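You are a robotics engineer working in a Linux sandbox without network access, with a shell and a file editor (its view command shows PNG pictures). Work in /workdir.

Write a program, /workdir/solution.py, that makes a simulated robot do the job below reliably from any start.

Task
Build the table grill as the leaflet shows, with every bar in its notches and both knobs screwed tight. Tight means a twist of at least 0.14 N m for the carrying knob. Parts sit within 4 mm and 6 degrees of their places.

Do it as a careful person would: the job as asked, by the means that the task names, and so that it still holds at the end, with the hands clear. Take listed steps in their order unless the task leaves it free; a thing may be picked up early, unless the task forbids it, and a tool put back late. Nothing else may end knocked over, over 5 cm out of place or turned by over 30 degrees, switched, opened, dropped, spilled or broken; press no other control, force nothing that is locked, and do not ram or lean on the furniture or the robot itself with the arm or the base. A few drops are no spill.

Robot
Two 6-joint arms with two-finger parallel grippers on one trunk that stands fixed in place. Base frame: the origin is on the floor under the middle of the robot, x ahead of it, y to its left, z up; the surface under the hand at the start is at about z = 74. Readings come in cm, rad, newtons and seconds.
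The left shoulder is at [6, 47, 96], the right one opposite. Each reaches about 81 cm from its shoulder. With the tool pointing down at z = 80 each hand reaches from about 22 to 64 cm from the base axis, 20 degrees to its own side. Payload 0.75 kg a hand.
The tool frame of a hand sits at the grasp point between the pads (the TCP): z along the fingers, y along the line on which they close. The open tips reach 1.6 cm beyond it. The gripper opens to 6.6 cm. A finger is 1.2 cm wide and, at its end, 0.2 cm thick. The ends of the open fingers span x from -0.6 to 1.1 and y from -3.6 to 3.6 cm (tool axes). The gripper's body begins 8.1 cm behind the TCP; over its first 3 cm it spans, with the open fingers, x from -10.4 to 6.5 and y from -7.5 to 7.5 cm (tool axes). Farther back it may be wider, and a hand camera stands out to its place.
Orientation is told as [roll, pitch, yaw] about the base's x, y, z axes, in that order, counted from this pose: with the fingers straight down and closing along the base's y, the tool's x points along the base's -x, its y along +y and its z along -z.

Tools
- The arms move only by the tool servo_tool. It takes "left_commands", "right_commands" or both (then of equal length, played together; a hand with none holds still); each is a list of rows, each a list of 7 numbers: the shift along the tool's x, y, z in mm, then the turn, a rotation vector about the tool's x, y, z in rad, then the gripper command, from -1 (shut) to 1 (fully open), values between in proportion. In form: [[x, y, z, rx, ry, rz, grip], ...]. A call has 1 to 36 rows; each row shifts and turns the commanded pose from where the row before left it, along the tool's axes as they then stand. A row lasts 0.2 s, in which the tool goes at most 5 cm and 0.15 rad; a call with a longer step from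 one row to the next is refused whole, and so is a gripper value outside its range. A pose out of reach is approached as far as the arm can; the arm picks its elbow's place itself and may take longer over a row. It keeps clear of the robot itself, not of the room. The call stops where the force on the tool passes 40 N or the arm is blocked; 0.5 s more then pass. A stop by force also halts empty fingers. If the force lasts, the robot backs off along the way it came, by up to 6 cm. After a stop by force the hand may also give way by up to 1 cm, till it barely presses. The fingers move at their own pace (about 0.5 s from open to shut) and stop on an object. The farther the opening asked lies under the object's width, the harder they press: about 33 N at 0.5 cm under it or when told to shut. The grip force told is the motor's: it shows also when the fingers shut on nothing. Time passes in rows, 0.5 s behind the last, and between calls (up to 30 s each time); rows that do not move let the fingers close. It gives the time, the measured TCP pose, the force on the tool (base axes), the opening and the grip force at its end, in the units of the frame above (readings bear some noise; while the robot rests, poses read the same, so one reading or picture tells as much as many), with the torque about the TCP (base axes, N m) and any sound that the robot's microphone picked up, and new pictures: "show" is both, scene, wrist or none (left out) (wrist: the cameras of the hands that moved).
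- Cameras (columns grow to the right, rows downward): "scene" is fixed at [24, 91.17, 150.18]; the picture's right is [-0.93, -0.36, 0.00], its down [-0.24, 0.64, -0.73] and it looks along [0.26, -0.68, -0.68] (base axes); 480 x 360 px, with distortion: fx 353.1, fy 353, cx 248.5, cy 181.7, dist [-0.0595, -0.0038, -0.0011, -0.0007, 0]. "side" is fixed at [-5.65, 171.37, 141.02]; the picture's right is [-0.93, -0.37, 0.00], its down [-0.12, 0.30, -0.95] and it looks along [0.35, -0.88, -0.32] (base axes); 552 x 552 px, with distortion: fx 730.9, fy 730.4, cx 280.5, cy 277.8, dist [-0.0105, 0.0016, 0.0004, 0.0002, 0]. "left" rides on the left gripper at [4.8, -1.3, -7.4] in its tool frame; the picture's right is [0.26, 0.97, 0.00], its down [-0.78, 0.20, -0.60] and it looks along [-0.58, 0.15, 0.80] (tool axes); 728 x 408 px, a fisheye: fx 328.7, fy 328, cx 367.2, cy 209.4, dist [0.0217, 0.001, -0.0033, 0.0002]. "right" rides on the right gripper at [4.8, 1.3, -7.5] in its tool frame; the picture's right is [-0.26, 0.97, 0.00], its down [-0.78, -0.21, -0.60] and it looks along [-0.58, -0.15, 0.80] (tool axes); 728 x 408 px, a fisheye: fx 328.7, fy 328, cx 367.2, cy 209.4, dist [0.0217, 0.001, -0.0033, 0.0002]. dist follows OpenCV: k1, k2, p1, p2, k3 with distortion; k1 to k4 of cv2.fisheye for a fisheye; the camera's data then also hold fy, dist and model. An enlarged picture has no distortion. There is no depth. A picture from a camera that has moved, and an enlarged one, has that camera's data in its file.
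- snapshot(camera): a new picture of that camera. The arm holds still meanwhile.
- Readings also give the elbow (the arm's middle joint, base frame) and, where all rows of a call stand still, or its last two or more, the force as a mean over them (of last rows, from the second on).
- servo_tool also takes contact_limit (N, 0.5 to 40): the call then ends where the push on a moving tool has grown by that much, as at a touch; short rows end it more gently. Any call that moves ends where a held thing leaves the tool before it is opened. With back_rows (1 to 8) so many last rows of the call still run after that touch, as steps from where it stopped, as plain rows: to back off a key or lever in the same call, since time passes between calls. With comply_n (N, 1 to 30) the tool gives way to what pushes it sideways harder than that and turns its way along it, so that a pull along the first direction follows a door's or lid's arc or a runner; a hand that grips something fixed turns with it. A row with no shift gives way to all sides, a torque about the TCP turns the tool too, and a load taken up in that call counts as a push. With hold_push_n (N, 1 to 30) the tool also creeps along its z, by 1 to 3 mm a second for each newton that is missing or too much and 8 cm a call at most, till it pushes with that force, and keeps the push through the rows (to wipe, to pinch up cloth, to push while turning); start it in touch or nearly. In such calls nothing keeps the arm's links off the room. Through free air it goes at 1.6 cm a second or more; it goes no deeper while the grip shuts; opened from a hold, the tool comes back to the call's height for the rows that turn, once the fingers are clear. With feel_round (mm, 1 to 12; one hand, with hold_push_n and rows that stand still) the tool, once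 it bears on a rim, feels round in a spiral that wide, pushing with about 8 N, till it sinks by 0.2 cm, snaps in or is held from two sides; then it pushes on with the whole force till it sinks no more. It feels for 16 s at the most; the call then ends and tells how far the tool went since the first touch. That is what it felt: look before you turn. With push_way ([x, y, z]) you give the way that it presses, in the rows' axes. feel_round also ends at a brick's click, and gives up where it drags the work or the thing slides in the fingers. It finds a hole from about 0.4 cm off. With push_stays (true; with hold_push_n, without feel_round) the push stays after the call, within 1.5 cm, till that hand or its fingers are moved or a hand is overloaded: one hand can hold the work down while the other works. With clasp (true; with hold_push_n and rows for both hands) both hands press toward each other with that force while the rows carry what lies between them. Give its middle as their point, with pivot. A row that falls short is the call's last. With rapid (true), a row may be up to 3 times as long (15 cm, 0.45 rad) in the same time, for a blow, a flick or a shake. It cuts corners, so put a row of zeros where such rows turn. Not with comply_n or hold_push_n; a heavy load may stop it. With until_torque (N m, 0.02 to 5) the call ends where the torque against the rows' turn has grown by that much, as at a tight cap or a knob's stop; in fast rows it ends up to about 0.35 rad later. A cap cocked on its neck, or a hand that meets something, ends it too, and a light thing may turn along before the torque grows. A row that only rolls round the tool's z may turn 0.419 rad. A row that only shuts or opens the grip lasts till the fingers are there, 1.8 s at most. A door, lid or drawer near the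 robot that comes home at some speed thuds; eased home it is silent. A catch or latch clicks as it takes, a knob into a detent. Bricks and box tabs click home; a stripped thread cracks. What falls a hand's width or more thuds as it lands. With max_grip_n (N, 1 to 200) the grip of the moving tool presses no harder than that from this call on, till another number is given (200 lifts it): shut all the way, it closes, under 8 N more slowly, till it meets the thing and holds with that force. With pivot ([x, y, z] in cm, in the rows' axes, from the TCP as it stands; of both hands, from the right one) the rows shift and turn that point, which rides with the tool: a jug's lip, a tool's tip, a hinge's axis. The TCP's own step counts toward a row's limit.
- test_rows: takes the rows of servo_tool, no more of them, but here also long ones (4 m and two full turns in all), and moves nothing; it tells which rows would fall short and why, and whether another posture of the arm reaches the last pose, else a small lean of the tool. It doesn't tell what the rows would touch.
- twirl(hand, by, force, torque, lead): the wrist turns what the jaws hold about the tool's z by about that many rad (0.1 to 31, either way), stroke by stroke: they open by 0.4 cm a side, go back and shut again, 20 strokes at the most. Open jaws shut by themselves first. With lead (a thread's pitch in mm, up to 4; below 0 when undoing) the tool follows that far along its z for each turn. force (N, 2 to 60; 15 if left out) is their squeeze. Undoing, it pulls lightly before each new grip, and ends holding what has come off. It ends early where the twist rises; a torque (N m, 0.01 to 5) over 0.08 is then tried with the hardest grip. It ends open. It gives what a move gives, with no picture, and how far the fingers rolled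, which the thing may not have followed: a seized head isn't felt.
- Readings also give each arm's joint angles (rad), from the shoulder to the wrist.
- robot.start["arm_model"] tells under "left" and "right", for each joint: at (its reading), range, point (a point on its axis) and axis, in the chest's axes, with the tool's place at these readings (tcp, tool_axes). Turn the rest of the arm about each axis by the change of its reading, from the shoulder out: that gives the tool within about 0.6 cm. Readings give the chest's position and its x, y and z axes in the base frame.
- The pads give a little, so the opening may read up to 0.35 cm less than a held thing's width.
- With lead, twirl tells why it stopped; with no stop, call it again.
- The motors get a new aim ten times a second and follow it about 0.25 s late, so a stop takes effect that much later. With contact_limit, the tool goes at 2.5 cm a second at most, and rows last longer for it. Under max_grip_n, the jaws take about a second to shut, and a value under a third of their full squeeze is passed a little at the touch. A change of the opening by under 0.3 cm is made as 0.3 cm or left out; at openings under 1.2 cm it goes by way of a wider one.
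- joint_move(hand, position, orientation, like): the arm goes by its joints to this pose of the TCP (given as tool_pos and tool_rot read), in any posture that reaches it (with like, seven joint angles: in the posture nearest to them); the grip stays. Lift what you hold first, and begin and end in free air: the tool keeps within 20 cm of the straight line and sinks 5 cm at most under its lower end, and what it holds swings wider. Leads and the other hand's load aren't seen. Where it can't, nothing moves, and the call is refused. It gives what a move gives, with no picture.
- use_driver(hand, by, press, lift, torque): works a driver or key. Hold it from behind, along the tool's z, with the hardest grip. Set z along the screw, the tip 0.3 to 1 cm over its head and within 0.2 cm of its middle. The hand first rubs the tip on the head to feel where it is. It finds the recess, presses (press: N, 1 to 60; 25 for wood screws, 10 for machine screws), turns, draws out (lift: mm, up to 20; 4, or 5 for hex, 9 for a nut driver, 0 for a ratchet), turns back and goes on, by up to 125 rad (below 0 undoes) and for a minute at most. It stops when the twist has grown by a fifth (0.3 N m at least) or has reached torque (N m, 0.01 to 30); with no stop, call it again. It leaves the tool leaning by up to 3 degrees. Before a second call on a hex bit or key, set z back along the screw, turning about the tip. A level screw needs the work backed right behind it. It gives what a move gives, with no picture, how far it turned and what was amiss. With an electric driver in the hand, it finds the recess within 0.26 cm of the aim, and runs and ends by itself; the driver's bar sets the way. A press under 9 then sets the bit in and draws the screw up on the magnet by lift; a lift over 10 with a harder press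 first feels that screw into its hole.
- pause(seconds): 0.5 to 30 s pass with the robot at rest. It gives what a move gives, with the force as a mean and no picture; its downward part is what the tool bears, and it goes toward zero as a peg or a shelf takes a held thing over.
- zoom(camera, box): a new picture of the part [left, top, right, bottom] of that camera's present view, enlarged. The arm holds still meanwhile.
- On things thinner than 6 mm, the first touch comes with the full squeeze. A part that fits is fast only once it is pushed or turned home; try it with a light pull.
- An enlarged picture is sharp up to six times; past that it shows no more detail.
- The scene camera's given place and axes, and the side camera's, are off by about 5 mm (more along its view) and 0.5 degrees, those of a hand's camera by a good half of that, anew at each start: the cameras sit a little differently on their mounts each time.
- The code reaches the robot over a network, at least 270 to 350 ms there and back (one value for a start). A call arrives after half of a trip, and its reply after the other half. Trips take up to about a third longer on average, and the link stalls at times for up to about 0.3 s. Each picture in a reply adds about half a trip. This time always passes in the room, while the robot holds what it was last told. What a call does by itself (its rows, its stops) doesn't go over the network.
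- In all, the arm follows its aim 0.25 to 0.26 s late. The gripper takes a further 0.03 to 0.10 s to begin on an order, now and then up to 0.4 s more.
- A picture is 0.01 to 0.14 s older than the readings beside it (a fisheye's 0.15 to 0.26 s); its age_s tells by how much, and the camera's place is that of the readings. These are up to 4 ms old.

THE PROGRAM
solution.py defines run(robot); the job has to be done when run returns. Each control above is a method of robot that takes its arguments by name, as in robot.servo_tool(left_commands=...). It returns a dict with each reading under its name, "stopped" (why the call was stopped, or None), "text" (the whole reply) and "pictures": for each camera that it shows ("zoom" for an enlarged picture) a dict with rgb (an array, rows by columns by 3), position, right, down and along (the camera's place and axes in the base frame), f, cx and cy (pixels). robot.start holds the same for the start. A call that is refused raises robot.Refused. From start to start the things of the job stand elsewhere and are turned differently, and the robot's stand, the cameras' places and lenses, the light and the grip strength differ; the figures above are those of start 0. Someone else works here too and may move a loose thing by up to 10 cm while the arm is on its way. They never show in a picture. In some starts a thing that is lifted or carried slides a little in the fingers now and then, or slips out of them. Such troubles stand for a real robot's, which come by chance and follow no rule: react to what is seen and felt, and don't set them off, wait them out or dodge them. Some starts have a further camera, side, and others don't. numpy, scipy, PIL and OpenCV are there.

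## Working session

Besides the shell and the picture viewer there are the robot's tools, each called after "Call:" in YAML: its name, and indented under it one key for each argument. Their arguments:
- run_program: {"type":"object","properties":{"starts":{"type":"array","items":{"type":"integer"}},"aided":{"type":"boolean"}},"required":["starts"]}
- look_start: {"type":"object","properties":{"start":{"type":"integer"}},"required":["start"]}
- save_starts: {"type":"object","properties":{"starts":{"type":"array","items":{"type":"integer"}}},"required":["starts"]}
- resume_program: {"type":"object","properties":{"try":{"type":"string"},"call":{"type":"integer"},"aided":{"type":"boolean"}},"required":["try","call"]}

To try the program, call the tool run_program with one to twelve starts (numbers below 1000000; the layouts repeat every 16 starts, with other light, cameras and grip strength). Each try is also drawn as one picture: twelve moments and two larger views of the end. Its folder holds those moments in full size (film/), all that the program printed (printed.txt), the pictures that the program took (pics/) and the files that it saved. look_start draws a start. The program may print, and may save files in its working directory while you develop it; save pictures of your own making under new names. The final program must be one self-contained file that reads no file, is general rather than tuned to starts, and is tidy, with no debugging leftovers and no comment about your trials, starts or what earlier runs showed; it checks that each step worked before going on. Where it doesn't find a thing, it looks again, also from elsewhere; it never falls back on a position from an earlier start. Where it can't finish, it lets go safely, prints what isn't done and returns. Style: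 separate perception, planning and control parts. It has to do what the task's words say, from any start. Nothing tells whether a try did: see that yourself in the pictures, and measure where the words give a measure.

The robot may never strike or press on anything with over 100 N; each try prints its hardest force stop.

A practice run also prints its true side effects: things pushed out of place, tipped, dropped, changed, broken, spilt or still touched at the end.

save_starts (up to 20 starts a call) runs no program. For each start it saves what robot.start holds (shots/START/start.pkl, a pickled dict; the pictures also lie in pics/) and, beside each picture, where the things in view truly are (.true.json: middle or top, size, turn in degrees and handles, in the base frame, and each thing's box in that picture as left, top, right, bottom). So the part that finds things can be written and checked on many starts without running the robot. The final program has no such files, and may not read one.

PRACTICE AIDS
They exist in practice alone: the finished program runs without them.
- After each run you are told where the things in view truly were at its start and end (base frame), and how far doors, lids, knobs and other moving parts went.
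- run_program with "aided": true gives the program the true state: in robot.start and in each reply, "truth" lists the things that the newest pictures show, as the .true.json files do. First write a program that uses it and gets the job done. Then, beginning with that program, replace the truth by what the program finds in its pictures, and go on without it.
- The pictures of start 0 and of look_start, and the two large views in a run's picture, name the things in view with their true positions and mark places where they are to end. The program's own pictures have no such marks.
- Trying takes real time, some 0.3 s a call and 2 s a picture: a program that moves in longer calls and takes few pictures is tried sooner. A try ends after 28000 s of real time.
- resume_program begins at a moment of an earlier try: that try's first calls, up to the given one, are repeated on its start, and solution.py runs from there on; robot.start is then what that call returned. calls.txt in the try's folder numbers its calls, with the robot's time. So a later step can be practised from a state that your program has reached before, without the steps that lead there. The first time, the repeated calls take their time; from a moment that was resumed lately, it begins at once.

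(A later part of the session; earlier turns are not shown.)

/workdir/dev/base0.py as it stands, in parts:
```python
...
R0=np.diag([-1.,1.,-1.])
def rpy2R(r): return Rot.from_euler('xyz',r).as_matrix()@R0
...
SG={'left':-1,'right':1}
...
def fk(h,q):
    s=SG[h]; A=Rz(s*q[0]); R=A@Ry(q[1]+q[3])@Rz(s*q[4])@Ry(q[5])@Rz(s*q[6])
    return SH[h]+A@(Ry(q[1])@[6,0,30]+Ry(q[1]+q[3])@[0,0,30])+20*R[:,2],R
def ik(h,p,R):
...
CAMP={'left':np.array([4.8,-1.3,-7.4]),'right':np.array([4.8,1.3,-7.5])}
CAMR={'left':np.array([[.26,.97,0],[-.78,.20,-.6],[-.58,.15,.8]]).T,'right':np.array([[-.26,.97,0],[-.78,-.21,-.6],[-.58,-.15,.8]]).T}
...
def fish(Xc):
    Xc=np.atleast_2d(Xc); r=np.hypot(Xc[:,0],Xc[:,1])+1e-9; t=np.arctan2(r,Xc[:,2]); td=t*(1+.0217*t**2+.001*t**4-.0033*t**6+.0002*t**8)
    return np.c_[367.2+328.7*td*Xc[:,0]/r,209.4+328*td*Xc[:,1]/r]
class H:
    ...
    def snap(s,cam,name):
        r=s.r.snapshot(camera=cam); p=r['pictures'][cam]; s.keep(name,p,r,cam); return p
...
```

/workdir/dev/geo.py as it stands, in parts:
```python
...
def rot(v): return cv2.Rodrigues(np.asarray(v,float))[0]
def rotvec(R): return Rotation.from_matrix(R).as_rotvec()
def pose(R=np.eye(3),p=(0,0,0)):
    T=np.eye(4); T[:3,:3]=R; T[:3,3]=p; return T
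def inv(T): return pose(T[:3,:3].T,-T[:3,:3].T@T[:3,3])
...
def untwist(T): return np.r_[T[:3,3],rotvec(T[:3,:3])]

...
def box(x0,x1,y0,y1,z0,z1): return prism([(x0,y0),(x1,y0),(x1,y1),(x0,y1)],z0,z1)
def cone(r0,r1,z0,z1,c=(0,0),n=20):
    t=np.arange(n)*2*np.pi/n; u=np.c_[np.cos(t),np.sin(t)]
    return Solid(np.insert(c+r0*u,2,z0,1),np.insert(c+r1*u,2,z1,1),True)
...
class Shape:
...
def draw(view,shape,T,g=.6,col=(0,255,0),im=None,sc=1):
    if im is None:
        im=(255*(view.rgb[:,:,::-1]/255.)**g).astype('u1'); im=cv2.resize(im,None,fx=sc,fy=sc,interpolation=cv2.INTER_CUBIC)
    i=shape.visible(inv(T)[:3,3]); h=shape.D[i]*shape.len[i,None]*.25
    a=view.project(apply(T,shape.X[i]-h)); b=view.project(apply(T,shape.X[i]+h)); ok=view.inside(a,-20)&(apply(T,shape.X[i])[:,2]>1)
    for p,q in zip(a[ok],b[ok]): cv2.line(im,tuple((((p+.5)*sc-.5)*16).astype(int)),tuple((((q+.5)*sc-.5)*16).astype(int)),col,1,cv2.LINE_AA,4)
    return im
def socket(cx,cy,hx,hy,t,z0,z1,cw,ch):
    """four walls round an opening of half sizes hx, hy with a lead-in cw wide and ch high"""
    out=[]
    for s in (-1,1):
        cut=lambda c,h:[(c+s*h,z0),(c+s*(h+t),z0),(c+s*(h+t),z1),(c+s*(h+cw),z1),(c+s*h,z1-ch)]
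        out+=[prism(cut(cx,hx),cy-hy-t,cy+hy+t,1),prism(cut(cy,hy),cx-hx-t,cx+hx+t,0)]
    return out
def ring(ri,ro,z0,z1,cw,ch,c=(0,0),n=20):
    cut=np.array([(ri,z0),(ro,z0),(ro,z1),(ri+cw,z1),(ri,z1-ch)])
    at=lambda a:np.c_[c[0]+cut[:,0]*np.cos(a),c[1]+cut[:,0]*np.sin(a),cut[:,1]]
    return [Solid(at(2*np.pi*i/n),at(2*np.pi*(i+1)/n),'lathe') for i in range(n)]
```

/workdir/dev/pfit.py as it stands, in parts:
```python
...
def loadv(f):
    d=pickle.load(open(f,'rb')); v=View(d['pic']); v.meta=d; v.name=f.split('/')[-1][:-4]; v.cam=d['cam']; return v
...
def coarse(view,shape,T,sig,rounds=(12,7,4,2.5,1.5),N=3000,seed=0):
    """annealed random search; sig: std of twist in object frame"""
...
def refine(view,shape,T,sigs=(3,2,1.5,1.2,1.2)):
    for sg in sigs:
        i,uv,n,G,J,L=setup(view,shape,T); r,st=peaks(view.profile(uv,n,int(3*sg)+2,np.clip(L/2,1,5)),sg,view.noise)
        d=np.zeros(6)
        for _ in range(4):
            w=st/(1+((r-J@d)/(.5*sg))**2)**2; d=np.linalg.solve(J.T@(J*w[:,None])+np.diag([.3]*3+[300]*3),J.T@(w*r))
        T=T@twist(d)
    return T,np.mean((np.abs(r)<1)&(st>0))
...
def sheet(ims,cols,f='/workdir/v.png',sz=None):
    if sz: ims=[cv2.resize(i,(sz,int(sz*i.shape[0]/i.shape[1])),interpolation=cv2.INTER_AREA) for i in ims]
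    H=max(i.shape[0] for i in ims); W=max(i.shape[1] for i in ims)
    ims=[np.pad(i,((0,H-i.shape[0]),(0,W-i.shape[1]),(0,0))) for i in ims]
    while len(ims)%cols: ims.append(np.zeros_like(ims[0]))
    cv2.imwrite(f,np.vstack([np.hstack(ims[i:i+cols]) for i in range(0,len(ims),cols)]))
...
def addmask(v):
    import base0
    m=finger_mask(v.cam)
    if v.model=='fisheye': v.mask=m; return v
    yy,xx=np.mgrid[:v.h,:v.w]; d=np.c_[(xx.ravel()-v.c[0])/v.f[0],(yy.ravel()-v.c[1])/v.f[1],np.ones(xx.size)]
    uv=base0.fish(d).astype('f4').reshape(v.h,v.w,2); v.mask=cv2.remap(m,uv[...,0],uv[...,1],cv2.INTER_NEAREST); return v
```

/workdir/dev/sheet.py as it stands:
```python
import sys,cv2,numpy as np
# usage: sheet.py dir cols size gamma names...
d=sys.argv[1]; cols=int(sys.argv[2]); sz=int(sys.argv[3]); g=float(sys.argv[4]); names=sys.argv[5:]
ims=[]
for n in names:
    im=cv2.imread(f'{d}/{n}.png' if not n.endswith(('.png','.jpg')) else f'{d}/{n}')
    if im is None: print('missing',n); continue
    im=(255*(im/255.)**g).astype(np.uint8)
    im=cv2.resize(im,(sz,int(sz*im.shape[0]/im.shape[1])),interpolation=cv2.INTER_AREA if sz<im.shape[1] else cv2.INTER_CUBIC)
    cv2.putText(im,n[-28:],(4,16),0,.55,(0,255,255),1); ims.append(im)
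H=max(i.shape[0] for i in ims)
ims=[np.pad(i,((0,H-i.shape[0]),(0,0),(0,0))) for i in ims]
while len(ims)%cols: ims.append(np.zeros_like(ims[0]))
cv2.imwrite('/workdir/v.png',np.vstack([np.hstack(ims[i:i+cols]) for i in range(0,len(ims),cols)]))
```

```bash
cd /workdir; cat runs/007_start3/printed.txt | cut -c1-170; python3 dev/sheet.py runs/007_start3 4 480 0.6 lz+1.0 lz-0.2 lz-1.0 H1 rz+1.0 rz-0.2 rz-1.0 H2 lf+1.0 lf-0.2 lf-1.0 rf-0.8
```

```text
go right [ 25. -45. 108.] [0. 0. 0.] -> [25.12, -44.97, 107.98] [0.011, 0.0, 0.002] [2.0, 0.4, 1.4] None
t 2.561861515045166
t 3.6144261360168457
t 4.557234287261963
S01 [0, 0, 0] moved mm [ 0.5 -0.4 -0.2] [-0.0035  0.002   0.0018] [-5.0, 5.9, -0.5] [0.89, 0.742, 0.0, 0.929, 0.344, 1.464, 0.613] 8.1
S02 [0, 0, 0] moved mm [0. 0. 0.] [0. 0. 0.] [-4.9, 4.7, -0.1] [0.89, 0.742, 0.0, 0.929, 0.344, 1.464, 0.613] 9.7
S03 [1, 0, 0] moved mm [1.7 0.  0.6] [-0.0003 -0.001   0.001 ] [-5.0, 5.1, -0.4] [0.888, 0.747, 0.0, 0.92, 0.344, 1.47, 0.613] 11.4
S04 [1, 0, 0] moved mm [1.2 0.9 0.1] [0.0003 0.001  0.    ] [-5.2, 5.2, -1.6] [0.885, 0.747, 0.0, 0.918, 0.344, 1.471, 0.611] 13.1
S05 [1, 0, 0] moved mm [ 0.3 -1.  -0.6] [ 0.    -0.    -0.001] [-3.4, 4.7, -0.6] [0.885, 0.754, 0.0, 0.908, 0.344, 1.475, 0.611] 14.8
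S06 [1, 0, 0] moved mm [1.4 0.5 0.7] [-0.     0.     0.001] [-4.3, 4.2, -1.0] [0.883, 0.754, 0.0, 0.906, 0.344, 1.478, 0.611] 16.4
S07 [1, 0, 0] moved mm [ 1.  -0.9  0.4] [-0.0012 -0.0007 -0.0018] [-4.3, 5.0, -1.0] [0.883, 0.759, 0.0, 0.892, 0.344, 1.484, 0.611] 18.1
S08 [1, 0, 0] moved mm [ 1.   0.1 -0.2] [0. 0. 0.] [-5.5, 5.2, -1.8] [0.881, 0.763, 0.0, 0.887, 0.344, 1.485, 0.611] 19.9
S09 [-1, 0, 0] moved mm [0. 0. 0.] [0. 0. 0.] [-2.8, 3.4, -0.1] [0.881, 0.763, 0.0, 0.887, 0.344, 1.485, 0.611] 21.6
S10 [-1, 0, 0] moved mm [-0.1  0.1 -0.2] [0. 0. 0.] [1.5, -1.2, 0.1] [0.881, 0.763, 0.0, 0.888, 0.344, 1.485, 0.611] 23.2
S11 [-1, 0, 0] moved mm [ 0.   0.  -0.1] [ 0.0009 -0.0003 -0.0002] [1.7, -2.0, 1.4] [0.881, 0.763, 0.0, 0.888, 0.344, 1.485, 0.611] 24.9
S12 [-1, 0, 0] moved mm [-0.7  0.9 -2.2] [0.0032 0.0043 0.0016] [2.3, -1.9, 0.7] [0.881, 0.763, 0.0, 0.895, 0.344, 1.484, 0.611] 26.6
S13 [-1, 0, 0] moved mm [-0.7 -0.1 -0.6] [0. 0. 0.] [2.0, -2.0, 0.9] [0.881, 0.763, 0.0, 0.897, 0.344, 1.482, 0.611] 28.3
S14 [-1, 0, 0] moved mm [-1.9  0.  -3.1] [ 0.0036  0.0021 -0.0016] [2.4, -3.2, 1.6] [0.885, 0.763, 0.0, 0.909, 0.344, 1.475, 0.611] 30.0
S15 [-1, 0, 0] moved mm [-0.4  0.2 -1.5] [0.0024 0.0014 0.0006] [2.1, -3.3, 1.2] [0.885, 0.763, 0.0, 0.913, 0.344, 1.473, 0.611] 31.6
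S16 [-1, 0, 0] moved mm [-1.2  0.5 -1.6] [ 0.0029  0.0033 -0.0004] [3.2, -2.6, 1.6] [0.887, 0.763, 0.0, 0.92, 0.344, 1.471, 0.611] 33.3
S17 [0, 1, 0] moved mm [-0.8  0.9 -2.5] [0.0046 0.0019 0.0012] [3.0, -3.3, 0.8] [0.887, 0.763, 0.0, 0.929, 0.344, 1.466, 0.611] 35.0
S18 [0, 1, 0] moved mm [-0.3  0.6 -3.1] [0.002  0.0036 0.0008] [4.7, -4.6, -0.9] [0.887, 0.763, 0.0, 0.939, 0.344, 1.459, 0.611] 36.8
S19 [0, 1, 0] moved mm [-0.8  1.  -3.1] [0.0043 0.0009 0.0012] [3.5, -5.2, 0.4] [0.887, 0.763, 0.0, 0.949, 0.344, 1.452, 0.607] 38.4
S20 [0, 1, 0] moved mm [ 0.1  0.5 -0.8] [ 0.0003  0.001  -0.    ] [4.7, -5.7, 0.2] [0.887, 0.763, 0.0, 0.951, 0.344, 1.452, 0.607] 40.1
S21 [0, 1, 0] moved mm [-1.4  1.2 -1.7] [ 0.0029  0.0034 -0.0014] [5.4, -6.2, 0.6] [0.887, 0.759, 0.0, 0.963, 0.344, 1.449, 0.604] 41.8
S22 [0, 0, -1] moved mm [0.1 0.1 0. ] [-0.0005 -0.0019 -0.    ] [4.3, -6.4, 0.0] [0.887, 0.757, 0.0, 0.965, 0.344, 1.447, 0.602] 43.4
S23 [0, 0, -1] moved mm [ 0.2  0.  -0.4] [-0.     0.    -0.002] [4.4, -5.4, 0.3] [0.887, 0.757, 0.0, 0.965, 0.344, 1.445, 0.602] 45.1
S24 [0, 0, -1] moved mm [-0.1 -0.3 -0.4] [-0.0024 -0.0014  0.0024] [5.0, -6.0, 0.1] [0.887, 0.757, 0.0, 0.967, 0.344, 1.442, 0.602] 46.7
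S25 [0, 0, -1] moved mm [0.2 0.1 0. ] [-0.     0.    -0.002] [2.8, -5.3, -0.1] [0.885, 0.757, 0.0, 0.967, 0.344, 1.442, 0.6] 48.4
S26 [0, 0, -1] moved mm [ 0.2 -0.3 -0.1] [-0.0021 -0.0005  0.0014] [4.2, -4.8, -0.1] [0.885, 0.757, 0.0, 0.967, 0.344, 1.438, 0.6] 50.1
S27 [0, 0, 2] moved mm [ 0.1  0.5 -0.8] [0.0012 0.0007 0.0008] [3.8, -5.9, 0.1] [0.885, 0.757, 0.0, 0.97, 0.344, 1.438, 0.6] 51.9
S28 [0, 0, 2] moved mm [0.  0.  0.2] [0. 0. 0.] [4.5, -4.2, -0.7] [0.885, 0.757, 0.0, 0.97, 0.344, 1.438, 0.6] 53.6
S29 [0, 0, 2] moved mm [-0.8  0.4  0.6] [ 0.0048  0.0028 -0.0029] [-0.2, 0.0, -2.4] [0.885, 0.757, 0.0, 0.969, 0.344, 1.445, 0.6] 55.3
S30 [0, 0, 2] moved mm [-0.1  0.3  1. ] [0. 0. 0.] [0.3, 0.6, -1.9] [0.885, 0.757, 0.0, 0.967, 0.344, 1.449, 0.6] 56.9
S31 [0, 0, 2] moved mm [-0.1 -0.1  2.1] [0. 0. 0.] [0.8, -0.1, -1.3] [0.885, 0.754, 0.0, 0.963, 0.344, 1.452, 0.602] 58.6
S32 [0, -5, 0] moved mm [ 2.2 -3.9  9.4] [-0.0126 -0.009   0.0041] [-1.9, 1.6, -2.0] [0.887, 0.756, 0.0, 0.932, 0.344, 1.466, 0.613] 60.2
S33 [0, 5, 0] moved mm [-1.8  2.5 -5.1] [ 0.0092  0.0079 -0.0025] [4.6, -5.2, 0.6] [0.887, 0.754, 0.0, 0.949, 0.344, 1.463, 0.609] 62.0
S34 [0, -10, 0] moved mm [ 1.8 -7.8 14.5] [-0.0233 -0.0185  0.0007] [-3.5, 4.3, -1.0] [0.894, 0.756, 0.0, 0.901, 0.344, 1.478, 0.621] 63.7
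S35 [0, 10, 0] moved mm [ -2.    8.5 -15.7] [0.0248 0.0202 0.0001] [5.2, -6.1, -0.4] [0.887, 0.754, 0.0, 0.955, 0.344, 1.461, 0.607] 65.3
t 51.03281807899475
go left [ 30.  50. 100.] [0. 0. 0.] -> [30.2, 49.9, 99.79] [-0.051, -0.007, -0.004] [3.3, 0.5, -0.4] None
go left [45. 62. 84.] [0.  0.3 0. ] -> [44.8, 62.07, 84.85] [0.005, 0.281, 0.003] [-4.5, -1.8, -0.6] None
1 6.6
0.4 4.6
-0.2 2.6
-0.8 0.6
-1 0.0
go left [ 30.  50. 100.] [0. 0. 0.] -> [30.25, 50.27, 99.66] [0.004, 0.012, 0.004] [3.2, 0.3, 0.5] None
go right [ 30. -50. 100.] [0. 0. 0.] -> [29.9, -49.85, 100.51] [0.002, -0.014, -0.002] [0.7, 0.4, 2.1] None
go right [ 45. -62.  84.] [0.  0.3 0. ] -> [44.6, -61.88, 83.39] [0.007, 0.314, 0.002] [-3.7, 1.6, -0.1] None
1 6.6
0.4 4.6
-0.2 2.6
-0.8 0.6
-1 0.0
go right [ 30. -50. 100.] [0. 0. 0.] -> [30.44, -50.33, 99.71] [-0.009, 0.005, 0.003] [3.5, -0.6, 0.8] None
go right [ 30. -12.  98.] [0. 0. 0.] -> [29.71, -12.23, 98.01] [-0.012, -0.009, -0.005] [-2.2, -3.6, -0.5] None
go left [ 33.  18. 100.] [-1.  0.  0.] -> [32.71, 18.23, 100.21] [-0.986, -0.018, -0.003] [-1.7, 0.9, 0.4] None
go right [ 30. -12.  98.] [0.   0.   1.57] -> [29.78, -11.96, 98.02] [0.003, 0.0, 1.571] [-2.0, -4.2, 0.1] None
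t 89.87669324874878
```

View /workdir/v.png

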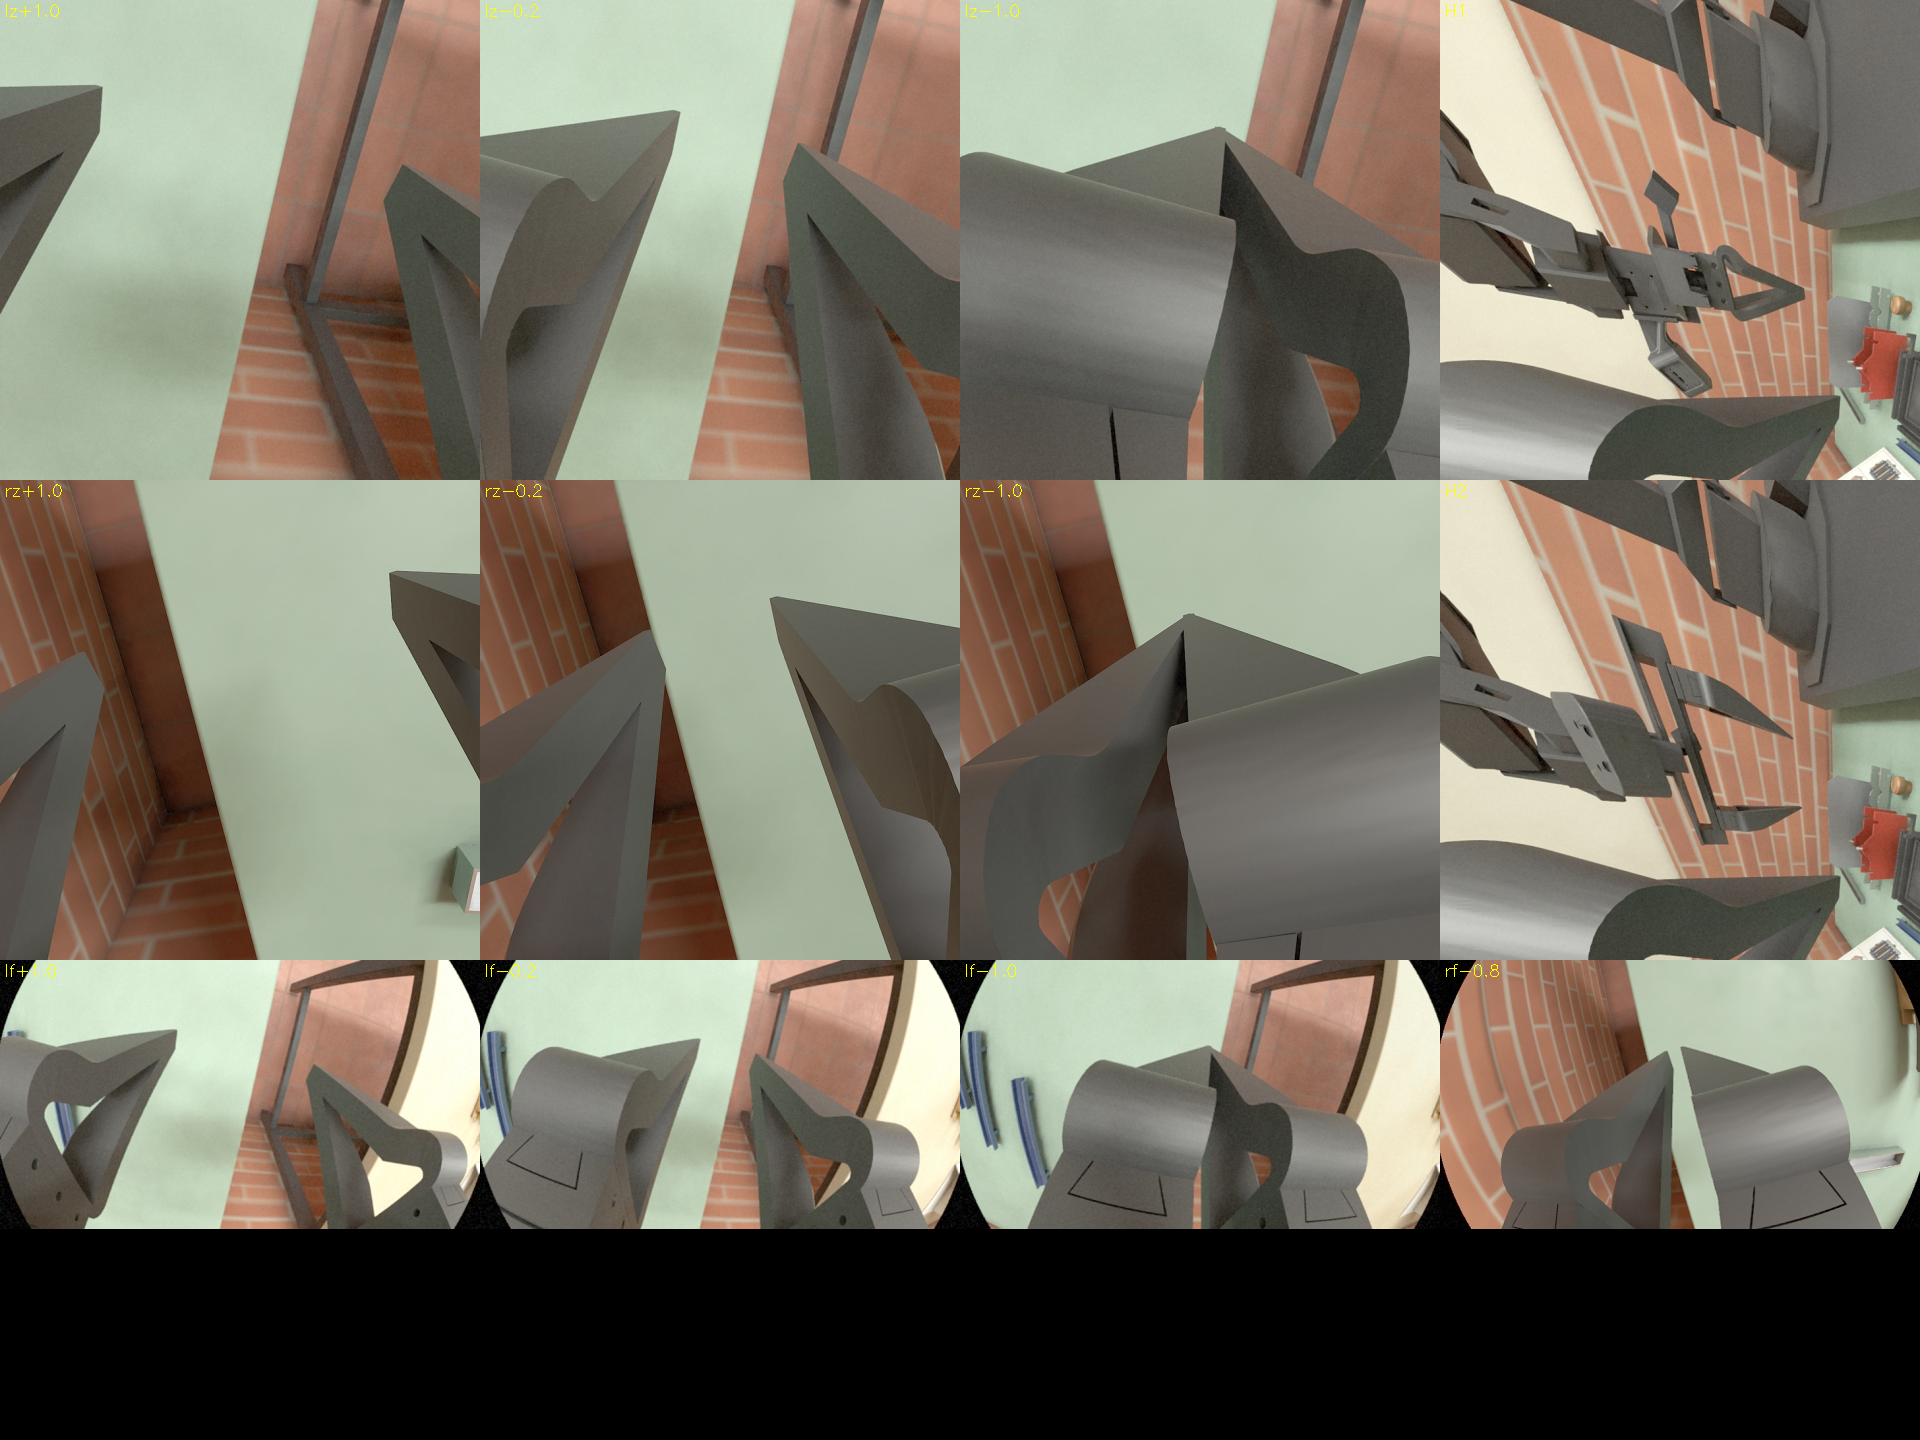

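```bash
cd /workdir/dev; cat > parts0.py <<'EOF'
from geo import *
def firebox():
    S=[box(-11.4,11.4,-7,7,2.0,2.4)]+socket(0,0,11.1,6.7,.3,2.4,4.2,.08,.13)
    for s in (-1,1):
        S+=socket(s*12.05,0,.25,6.55,.3,2.0,5.0,.15,.25); x=s*6.5
        S+=[box(x-.3,x+.3,-7.78,-7.0,2.0,6.6),box(x-.3,x+.3,-10.18,-6.82,6.6,7.18),box(x-.3,x+.3,-10.18,-9.68,7.18,8.18),box(x-.3,x+.3,-7.32,-6.82,7.18,8.18)]
        S+=[box(s*10.4-.7,s*10.4+.7,t*6.1-.7,t*6.1+.7,0,2.0) for t in (-1,1)]
    S+=socket(0,8.14,10.05,.18,.3,2.0,4.6,.14,.24)
    for k in (-1,0,1): S+=socket(k*7.2,0,2.67,5.57,.315,2.4,3.0,.15,.22)
    return S+ring(1.67,2.07,2.4,3.4,.15,.15,(0,-9.1))+[cone(2.07,2.07,2.0,2.4,(0,-9.1))]
EOF
cat > t.py <<'EOF'
from pfit import *
import parts0, base0, time
S=Shape(parts0.firebox()); Tw=pose(rot([0,0,np.radians(-89)]),[41.86,-1.7,74])
np.set_printoptions(suppress=True,linewidth=150)
v=addmask(loadv('/workdir/runs/007_start3/Z00.pkl'))
T=coarse(v,S,inv(v.T)@Tw,[.8,.8,.5,.03,.03,.03]); T,q=refine(v,S,T); Tz=T; print('zoom',q,v.noise)
E=v.T@T@inv(Tw); im0=draw(v,S,T)
for k in range(36):
    v=addmask(loadv('/workdir/runs/007_start3/S%02d.pkl'%k))
    T=coarse(v,S,inv(v.T)@E@Tw,[.15,.15,.15,.005,.005,.005],(2,1.2)); T,q=refine(v,S,T,(1.5,1,1,1))
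    if k==0: print('fish-zoom',untwist(inv(Tz)@T).round(4),v.noise); im1=draw(v,S,T,sc=1.78)
    true=Tw@inv(T); C=pose(base0.CAMR['left'],base0.CAMP['left']); a=true@inv(C); b=v.T@inv(C); L=v.meta['last']
    print(k,round(q,2),((a[:3,3]-b[:3,3])*10).round(1),np.degrees(rotvec(a[:3,:3]@b[:3,:3].T)).round(2),L['left_force'],L['left_ft_torque'])
sheet([im0,im1],2)
EOF
python3 t.py
```

```text
zoom 0.8357457520453115 0.24634197354316711
fish-zoom [ 0.0357 -0.027   0.0264  0.0012 -0.0003  0.0001] 0.35396134853363037
0 0.7 [ 2.5 -4.  -2.1] [-0.92 -2.28 -2.49] [-4.7, 5.0, 0.0] [-0.03, -0.1, 0.01]
1 0.71 [ 2.5 -3.9 -2. ] [-1.   -2.29 -2.49] [-5.0, 5.9, -0.5] [-0.04, -0.11, 0.04]
2 0.7 [ 2.5 -3.8 -2. ] [-1.01 -2.29 -2.48] [-4.9, 4.7, -0.1] [-0.05, -0.07, 0.01]
3 0.69 [ 2.4 -4.1 -2. ] [-1.01 -2.29 -2.46] [-5.0, 5.1, -0.4] [-0.05, -0.07, 0.04]
4 0.7 [ 2.3 -4.3 -1.6] [-0.86 -2.26 -2.47] [-5.2, 5.2, -1.6] [-0.05, -0.1, 0.03]
5 0.7 [ 2.1 -3.8 -2.2] [-1.05 -2.36 -2.45] [-3.4, 4.7, -0.6] [-0.04, -0.1, 0.04]
6 0.69 [ 2.2 -4.2 -2.1] [-0.96 -2.32 -2.45] [-4.3, 4.2, -1.0] [-0.05, -0.05, 0.08]
7 0.72 [ 2.1 -3.8 -1.9] [-1.1  -2.37 -2.43] [-4.3, 5.0, -1.0] [-0.03, -0.07, 0.08]
8 0.71 [ 2.2 -4.2 -1.9] [-0.98 -2.33 -2.44] [-5.5, 5.2, -1.8] [-0.05, -0.11, 0.05]
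9 0.71 [ 2.2 -4.1 -1.9] [-0.99 -2.32 -2.42] [-2.8, 3.4, -0.1] [-0.03, -0.02, 0.02]
10 0.7 [ 2.5 -4.1 -1.9] [-1.   -2.27 -2.43] [1.5, -1.2, 0.1] [0.12, 0.06, -0.02]
11 0.71 [ 2.3 -4.1 -1.9] [-1.02 -2.34 -2.44] [1.7, -2.0, 1.4] [0.06, 0.05, -0.04]
12 0.71 [ 2.2 -4.  -2. ] [-0.99 -2.34 -2.49] [2.3, -1.9, 0.7] [0.08, 0.06, -0.04]
13 0.72 [ 2.1 -3.9 -2. ] [-1.01 -2.34 -2.43] [2.0, -2.0, 0.9] [0.11, 0.03, -0.03]
14 0.72 [ 2.4 -3.8 -2.3] [-1.1  -2.41 -2.44] [2.4, -3.2, 1.6] [0.09, 0.06, -0.02]
15 0.71 [ 2.2 -3.9 -2.1] [-1.06 -2.42 -2.46] [2.1, -3.3, 1.2] [0.06, 0.04, 0.01]
16 0.72 [ 2.4 -4.1 -2. ] [-0.99 -2.32 -2.48] [3.2, -2.6, 1.6] [0.14, 0.02, -0.01]
17 0.72 [ 2.4 -4.2 -1.9] [-0.95 -2.29 -2.49] [3.0, -3.3, 0.8] [0.1, 0.03, -0.04]
18 0.71 [ 2.3 -3.9 -1.8] [-0.92 -2.27 -2.51] [4.7, -4.6, -0.9] [0.11, 0.07, -0.04]
19 0.72 [ 2.3 -4.  -1.9] [-0.93 -2.27 -2.54] [3.5, -5.2, 0.4] [0.09, 0.06, -0.06]
20 0.69 [ 2.3 -4.  -1.7] [-0.92 -2.2  -2.54] [4.7, -5.7, 0.2] [0.07, 0.09, -0.02]
21 0.7 [ 2.6 -4.2 -1.9] [-0.85 -2.18 -2.56] [5.4, -6.2, 0.6] [0.06, 0.05, -0.02]
22 0.7 [ 2.6 -4.2 -1.8] [-0.83 -2.16 -2.54] [4.3, -6.4, 0.0] [0.13, 0.06, -0.03]
23 0.69 [ 2.6 -4.3 -1.8] [-0.79 -2.16 -2.54] [4.4, -5.4, 0.3] [0.06, 0.06, -0.05]
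24 0.7 [ 2.7 -4.3 -1.5] [-0.79 -2.17 -2.54] [5.0, -6.0, 0.1] [0.1, 0.02, 0.0]
25 0.69 [ 2.5 -4.1 -1.6] [-0.88 -2.24 -2.52] [2.8, -5.3, -0.1] [0.11, 0.07, -0.04]
26 0.71 [ 2.3 -4.1 -1.8] [-0.87 -2.26 -2.55] [4.2, -4.8, -0.1] [0.08, 0.04, -0.04]
27 0.7 [ 2.7 -4.  -1.6] [-0.83 -2.16 -2.57] [3.8, -5.9, 0.1] [0.12, -0.01, -0.03]
28 0.7 [ 2.6 -4.  -1.7] [-0.87 -2.22 -2.55] [4.5, -4.2, -0.7] [0.02, -0.05, 0.0]
29 0.7 [ 2.7 -4.1 -1.6] [-0.83 -2.16 -2.57] [-0.2, 0.0, -2.4] [-0.09, -0.07, 0.03]
30 0.69 [ 2.5 -4.4 -1.5] [-0.72 -2.07 -2.55] [0.3, 0.6, -1.9] [-0.05, -0.08, -0.03]
31 0.71 [ 2.5 -3.8 -2.2] [-0.92 -2.28 -2.49] [0.8, -0.1, -1.3] [-0.09, -0.09, 0.05]
32 0.7 [ 2.2 -3.9 -1.8] [-0.93 -2.31 -2.5 ] [-1.9, 1.6, -2.0] [-0.05, -0.11, 0.04]
33 0.71 [ 2.1 -4.  -2.3] [-0.94 -2.38 -2.52] [4.6, -5.2, 0.6] [0.08, 0.03, -0.05]
34 0.71 [ 2.1 -3.8 -2.1] [-1.06 -2.35 -2.45] [-3.5, 4.3, -1.0] [-0.06, -0.06, 0.0]
35 0.7 [ 2.2 -4.1 -2.3] [-0.93 -2.31 -2.5 ] [5.2, -6.1, -0.4] [0.09, 0.05, -0.03]
```

View /workdir/v.png

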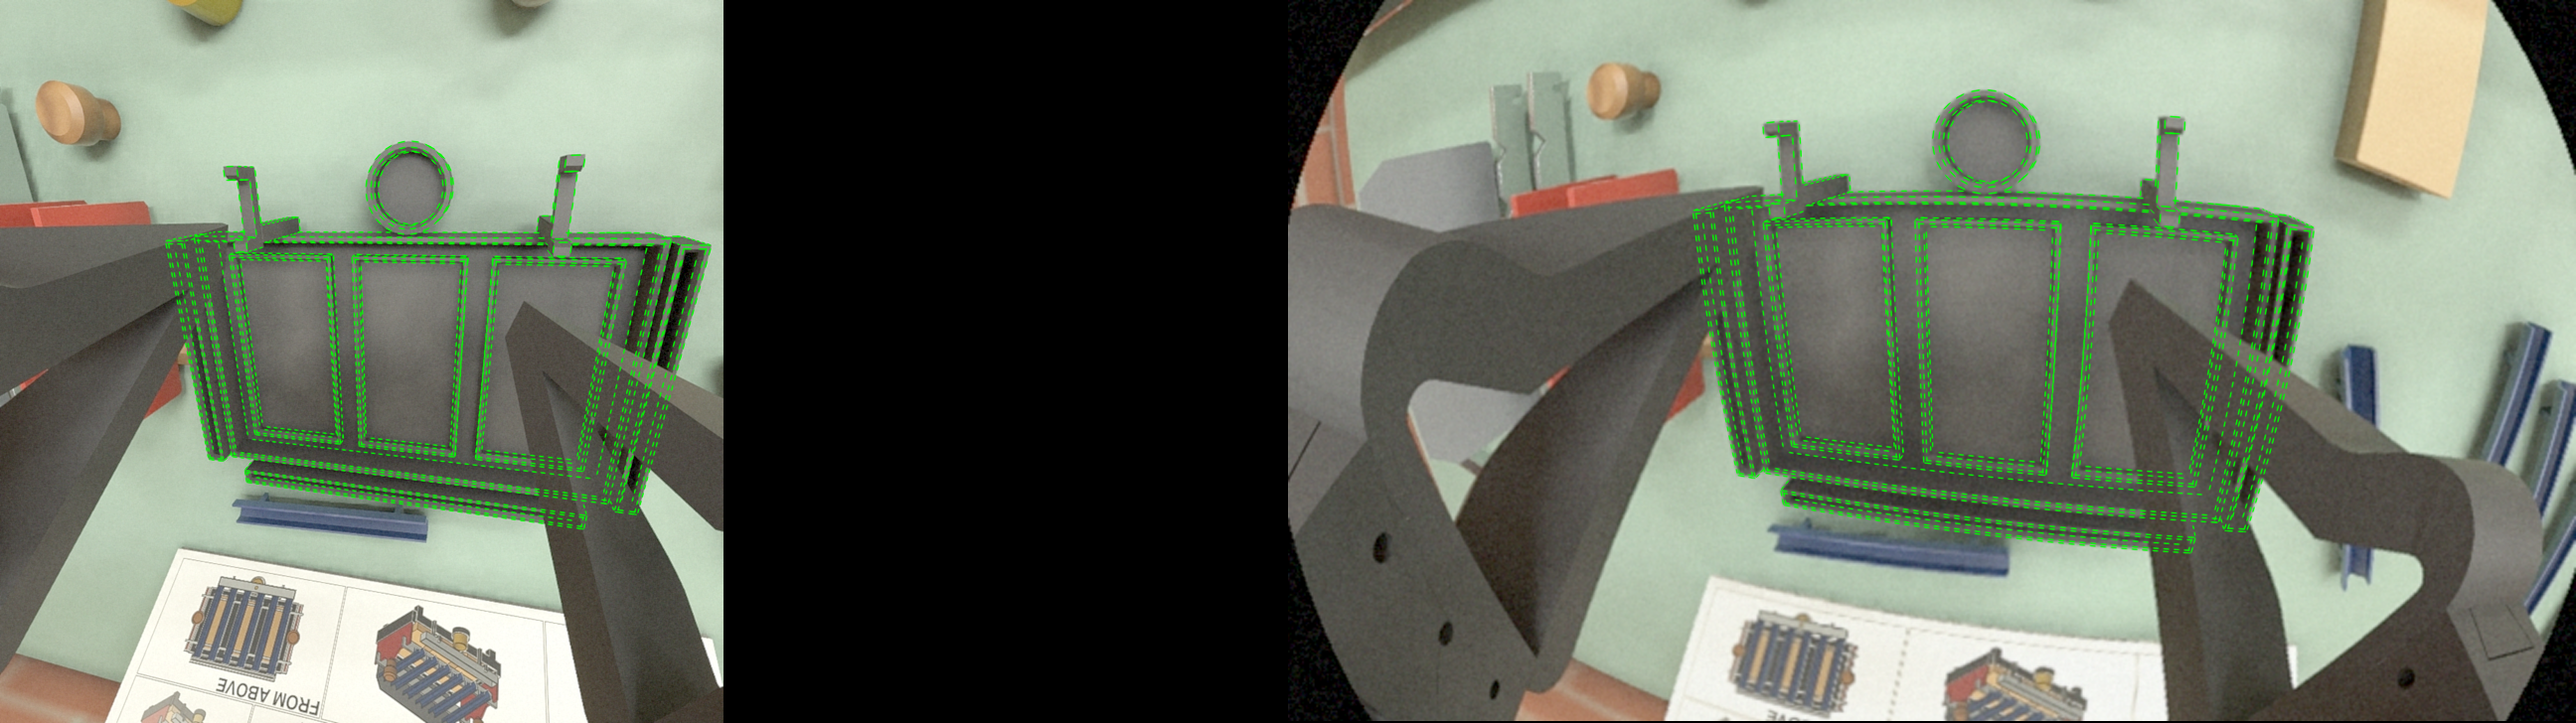

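```bash
cd /workdir; cat dev/base0.py > solution.py; cat >> solution.py <<'EOF'
def T4(p,R):
    T=np.eye(4); T[:3,:3]=R; T[:3,3]=p; return T
def run(robot):
    h=H(robot); log=[]
    cmd={a:T4(*h.pose(a)) for a in SG}
    def send(a,qs,tag):
        rows=[]
        for q in qs:
            T=T4(*fk(a,q)); D=np.linalg.inv(cmd[a])@T; rows.append([float(v) for v in np.r_[D[:3,3]*10,Rot.from_matrix(D[:3,:3]).as_rotvec()]]+[1.]); cmd[a]=T
        for i in range(0,len(rows),36): h.last=robot.servo_tool(**{a+'_commands':rows[i:i+36]})
        L=h.last; log.append(dict(a=a,tag=tag,qc=qs[-1],q=L[a+'_joint angles'],pos=L[a+'_tool_pos'],rot=L[a+'_tool_rot'],F=L[a+'_force'],M=L[a+'_ft_torque'],text=L['text']))
    def to(a,q1,tag):
        q0=ik(a,cmd[a][:3,3],cmd[a][:3,:3]); n=int(np.abs(q1-q0).max()/.05)+1
        send(a,[q0+(q1-q0)*(i+1)/n for i in range(n)],tag)
    for a,s in (('left',1),('right',-1)):
        for k,(p,r) in enumerate([([35,30*s,96],[0,0,0]),([42,4*s,93],[0,-.3,0]),([42,8*s,92],[-.5*s,-.3,.5])]):
            q=ik(a,np.array(p,float),rpy2R(r)); to(a,q,('go',k))
            for d in (.03,-.03,.03,0.015,0,-.015,-.03):
                to(a,q+d*np.array([1,1,0,-1,1,1,1]),('osc',k,d))
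            send(a,[q+(.03*(1-i/16))*(-1)**i*np.array([1,1,0,-1,1,1,1]) for i in range(17)],('dith',k))
        to(a,ik(a,np.array([25,40*s,105.]),R0),('park',))
    pickle.dump(log,open('log.pkl','wb'))
    fbx=[t for t in robot.start['truth'] if t['name']=='grill firebox'][0]; X=np.array(fbx['centre'])+[1,0,-1]
    rng=np.random.default_rng(1)
    for a,s in (('left',1),('right',-1)):
        k=0
        while k<14:
            p=X+[rng.uniform(-22,2),s*rng.uniform(-3,25),rng.uniform(14,28)]
            R=rpy2R([-s*rng.uniform(-.2,.7),rng.uniform(-.7,.4),rng.uniform(-2,2)]); q=ik(a,p,R)
            if q is None or abs(q[4])>1.2 or abs(q[6])>2.6: continue
            u,v=fish(CAMR[a].T@(R.T@(X-p)-CAMP[a]))[0]
            if not(300<u<440 and 70<v<300): continue
            to(a,q,('view',k)); h.snap(a,'V%s%02d'%(a[0],k)); k+=1
        to(a,ik(a,np.array([25,40*s,105.]),R0),('park',))
    pickle.dump(log,open('log.pkl','wb'))
EOF
```

```text
(no output)
```

Call:
run_program:
  starts: [3,7,17]
  aided: true

```text
start 3: the program ran to its end; ended at 311 s after 118 calls; force stops 0; side effects: none; picture: runs/008_start3/film.png
truly, at the start (base frame, cm): grill firebox middle [40.6, -1.7, 78.1], turned -89.0 degrees; fire brick middle [28.8, 47.0, 75.3], turned -161.0 degrees; fire brick middle [25.5, 33.0, 75.3], turned 91.0 degrees; fire brick middle [26.9, 16.7, 75.3], turned -99.0 degrees; end frame middle [40.0, -18.5, 80.4], turned 0.0 degrees; notched bearer middle [40.0, -27.1, 76.2], turned 0.0 degrees; end frame middle [40.0, -22.8, 80.4], turned 0.0 degrees; notched bearer middle [40.0, -31.1, 76.2], turned 0.0 degrees; grill bar middle [53.0, 37.9, 75.0], turned -90.0 degrees; grill bar middle [57.7, 45.5, 75.0], turned 92.0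 degrees; grill bar middle [48.1, 32.6, 75.0], turned -80.0 degrees; grill bar middle [45.3, 27.1, 75.0], turned -89.0 degrees; grill bar middle [55.6, -7.5, 75.0], turned -175.0 degrees; grill bar middle [47.5, 18.3, 75.0], turned 110.0 degrees; grease cup middle [23.3, -12.7, 75.6], turned 45.0 degrees; grease gutter middle [59.2, -45.5, 74.8], turned 76.0 degrees
truly, at the end (base frame, cm): grill firebox middle [40.6, -1.7, 78.1], turned -89.0 degrees; fire brick middle [28.8, 47.0, 75.3], turned -161.0 degrees; fire brick middle [25.5, 33.0, 75.3], turned 91.0 degrees; fire brick middle [26.9, 16.7, 75.3], turned -99.0 degrees; end frame middle [40.0, -18.5, 80.4], turned 0.0 degrees; notched bearer middle [40.0, -27.1, 76.2], turned 0.0 degrees; end frame middle [40.0, -22.8, 80.4], turned 0.0 degrees; notched bearer middle [40.0, -31.1, 76.2], turned 0.0 degrees; grill bar middle [53.0, 37.9, 75.0], turned -90.0 degrees; grill bar middle [57.7, 45.5, 75.0], turned 92.0 degrees; grill bar middle [48.1, 32.6, 75.0], turned -80.0 degrees; grill bar middle [45.3, 27.1, 75.0], turned -89.0 degrees; grill bar middle [55.6, -7.5, 75.0], turned -175.0 degrees; grill bar middle [47.5, 18.3, 75.0], turned 110.0 degrees; grease cup middle [23.3, -12.7, 75.6], turned 45.0 degrees; grease gutter middle [59.2, -45.5, 74.8], turned 76.0 degrees

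start 7: the program ran to its end; ended at 309 s after 119 calls; force stops 0; side effects: none; picture: runs/008_start7/film.png
truly, at the start (base frame, cm): grill firebox middle [39.8, 4.4, 78.1], turned -94.0 degrees; fire brick middle [30.5, 43.5, 75.3], turned -81.0 degrees; fire brick middle [29.3, 31.3, 75.3], turned -112.0 degrees; fire brick middle [28.8, 22.3, 75.3], turned -91.0 degrees; end frame middle [30.9, -16.1, 80.4], turned 8.0 degrees; notched bearer middle [32.1, -24.6, 76.2], turned 8.0 degrees; end frame middle [31.5, -20.4, 80.4], turned 8.0 degrees; notched bearer middle [32.6, -28.6, 76.2], turned 8.0 degrees; grill bar middle [63.1, 53.9, 75.0], turned -41.0 degrees; grill bar middle [48.4, 46.3, 75.0], turned -64.0 degrees; grill bar middle [45.6, 38.6, 75.0], turned -85.0 degrees; grill bar middle [61.9, 28.0, 75.0], turned 52.0 degrees; grill bar middle [45.3, 29.9, 75.0], turned -85.0 degrees; grill bar middle [44.0, 22.8, 75.0], turned -77.0 degrees; grease cup middle [21.3, 15.6, 75.6], turned 11.0 degrees; grease gutter middle [35.3, -42.8, 74.8], turned 28.0 degrees
truly, at the end (base frame, cm): grill firebox middle [39.8, 4.4, 78.1], turned -94.0 degrees; fire brick middle [30.5, 43.5, 75.3], turned -81.0 degrees; fire brick middle [29.3, 31.3, 75.3], turned -112.0 degrees; fire brick middle [28.8, 22.3, 75.3], turned -91.0 degrees; end frame middle [30.9, -16.1, 80.4], turned 8.0 degrees; notched bearer middle [32.1, -24.6, 76.2], turned 8.0 degrees; end frame middle [31.5, -20.4, 80.4], turned 8.0 degrees; notched bearer middle [32.6, -28.6, 76.2], turned 8.0 degrees; grill bar middle [63.1, 53.9, 75.0], turned -41.0 degrees; grill bar middle [48.4, 46.3, 75.0], turned -64.0 degrees; grill bar middle [45.6, 38.6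, 75.0], turned -85.0 degrees; grill bar middle [61.9, 28.0, 75.0], turned 52.0 degrees; grill bar middle [45.3, 29.9, 75.0], turned -85.0 degrees; grill bar middle [44.0, 22.8, 75.0], turned -77.0 degrees; grease cup middle [21.3, 15.6, 75.6], turned 11.0 degrees; grease gutter middle [35.3, -42.8, 74.8], turned 28.0 degrees

start 17: the program ran to its end; ended at 299 s after 119 calls; force stops 0; side effects: none; picture: runs/008_start17/film.png
truly, at the start (base frame, cm): grill firebox middle [44.6, -5.7, 78.1], turned -92.0 degrees; fire brick middle [26.4, 32.4, 75.3], turned 172.0 degrees; fire brick middle [28.2, 20.4, 75.3], turned -88.0 degrees; fire brick middle [26.5, -0.9, 75.3], turned -57.0 degrees; end frame middle [41.0, -23.2, 80.4], turned 2.0 degrees; notched bearer middle [41.3, -31.8, 76.2], turned 2.0 degrees; end frame middle [41.2, -27.5, 80.4], turned 2.0 degrees; notched bearer middle [41.5, -35.8, 76.2], turned 2.0 degrees; grill bar middle [48.6, 41.3, 75.0], turned -141.0 degrees; grill bar middle [44.1, 31.3, 75.0], turned -93.0 degrees; grill bar middle [41.9, 26.8, 75.0], turned 91.0 degrees; grill bar middle [45.5, 22.9, 75.0], turned -90.0 degrees; grill bar middle [47.0, 18.5, 75.0], turned -98.0 degrees; grill bar middle [41.1, 13.4, 75.0], turned -84.0 degrees; grease cup middle [22.1, -26.9, 75.6], turned 152.0 degrees; grease gutter middle [49.7, -45.9, 74.8], turned -176.0 degrees
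truly, at the end (base frame, cm): grill firebox middle [44.6, -5.7, 78.1], turned -92.0 degrees; fire brick middle [26.4, 32.4, 75.3], turned 172.0 degrees; fire brick middle [28.2, 20.4, 75.3], turned -88.0 degrees; fire brick middle [26.5, -0.9, 75.3], turned -57.0 degrees; end frame middle [41.0, -23.2, 80.4], turned 2.0 degrees; notched bearer middle [41.3, -31.8, 76.2], turned 2.0 degrees; end frame middle [41.2, -27.5, 80.4], turned 2.0 degrees; notched bearer middle [41.5, -35.8, 76.2], turned 2.0 degrees; grill bar middle [48.6, 41.3, 75.0], turned -141.0 degrees; grill bar middle [44.1, 31.3, 75.0], turned -93.0 degrees; grill bar middle [41.9, 26.8, 75.0], turned 91.0 degrees; grill bar middle [45.5, 22.9, 75.0], turned -90.0 degrees; grill bar middle [47.0, 18.5, 75.0], turned -98.0 degrees; grill bar middle [41.1, 13.4, 75.0], turned -84.0 degrees; grease cup middle [22.1, -26.9, 75.6], turned 152.0 degrees; grease gutter middle [49.7, -45.9, 74.8], turned -176.0 degrees
```

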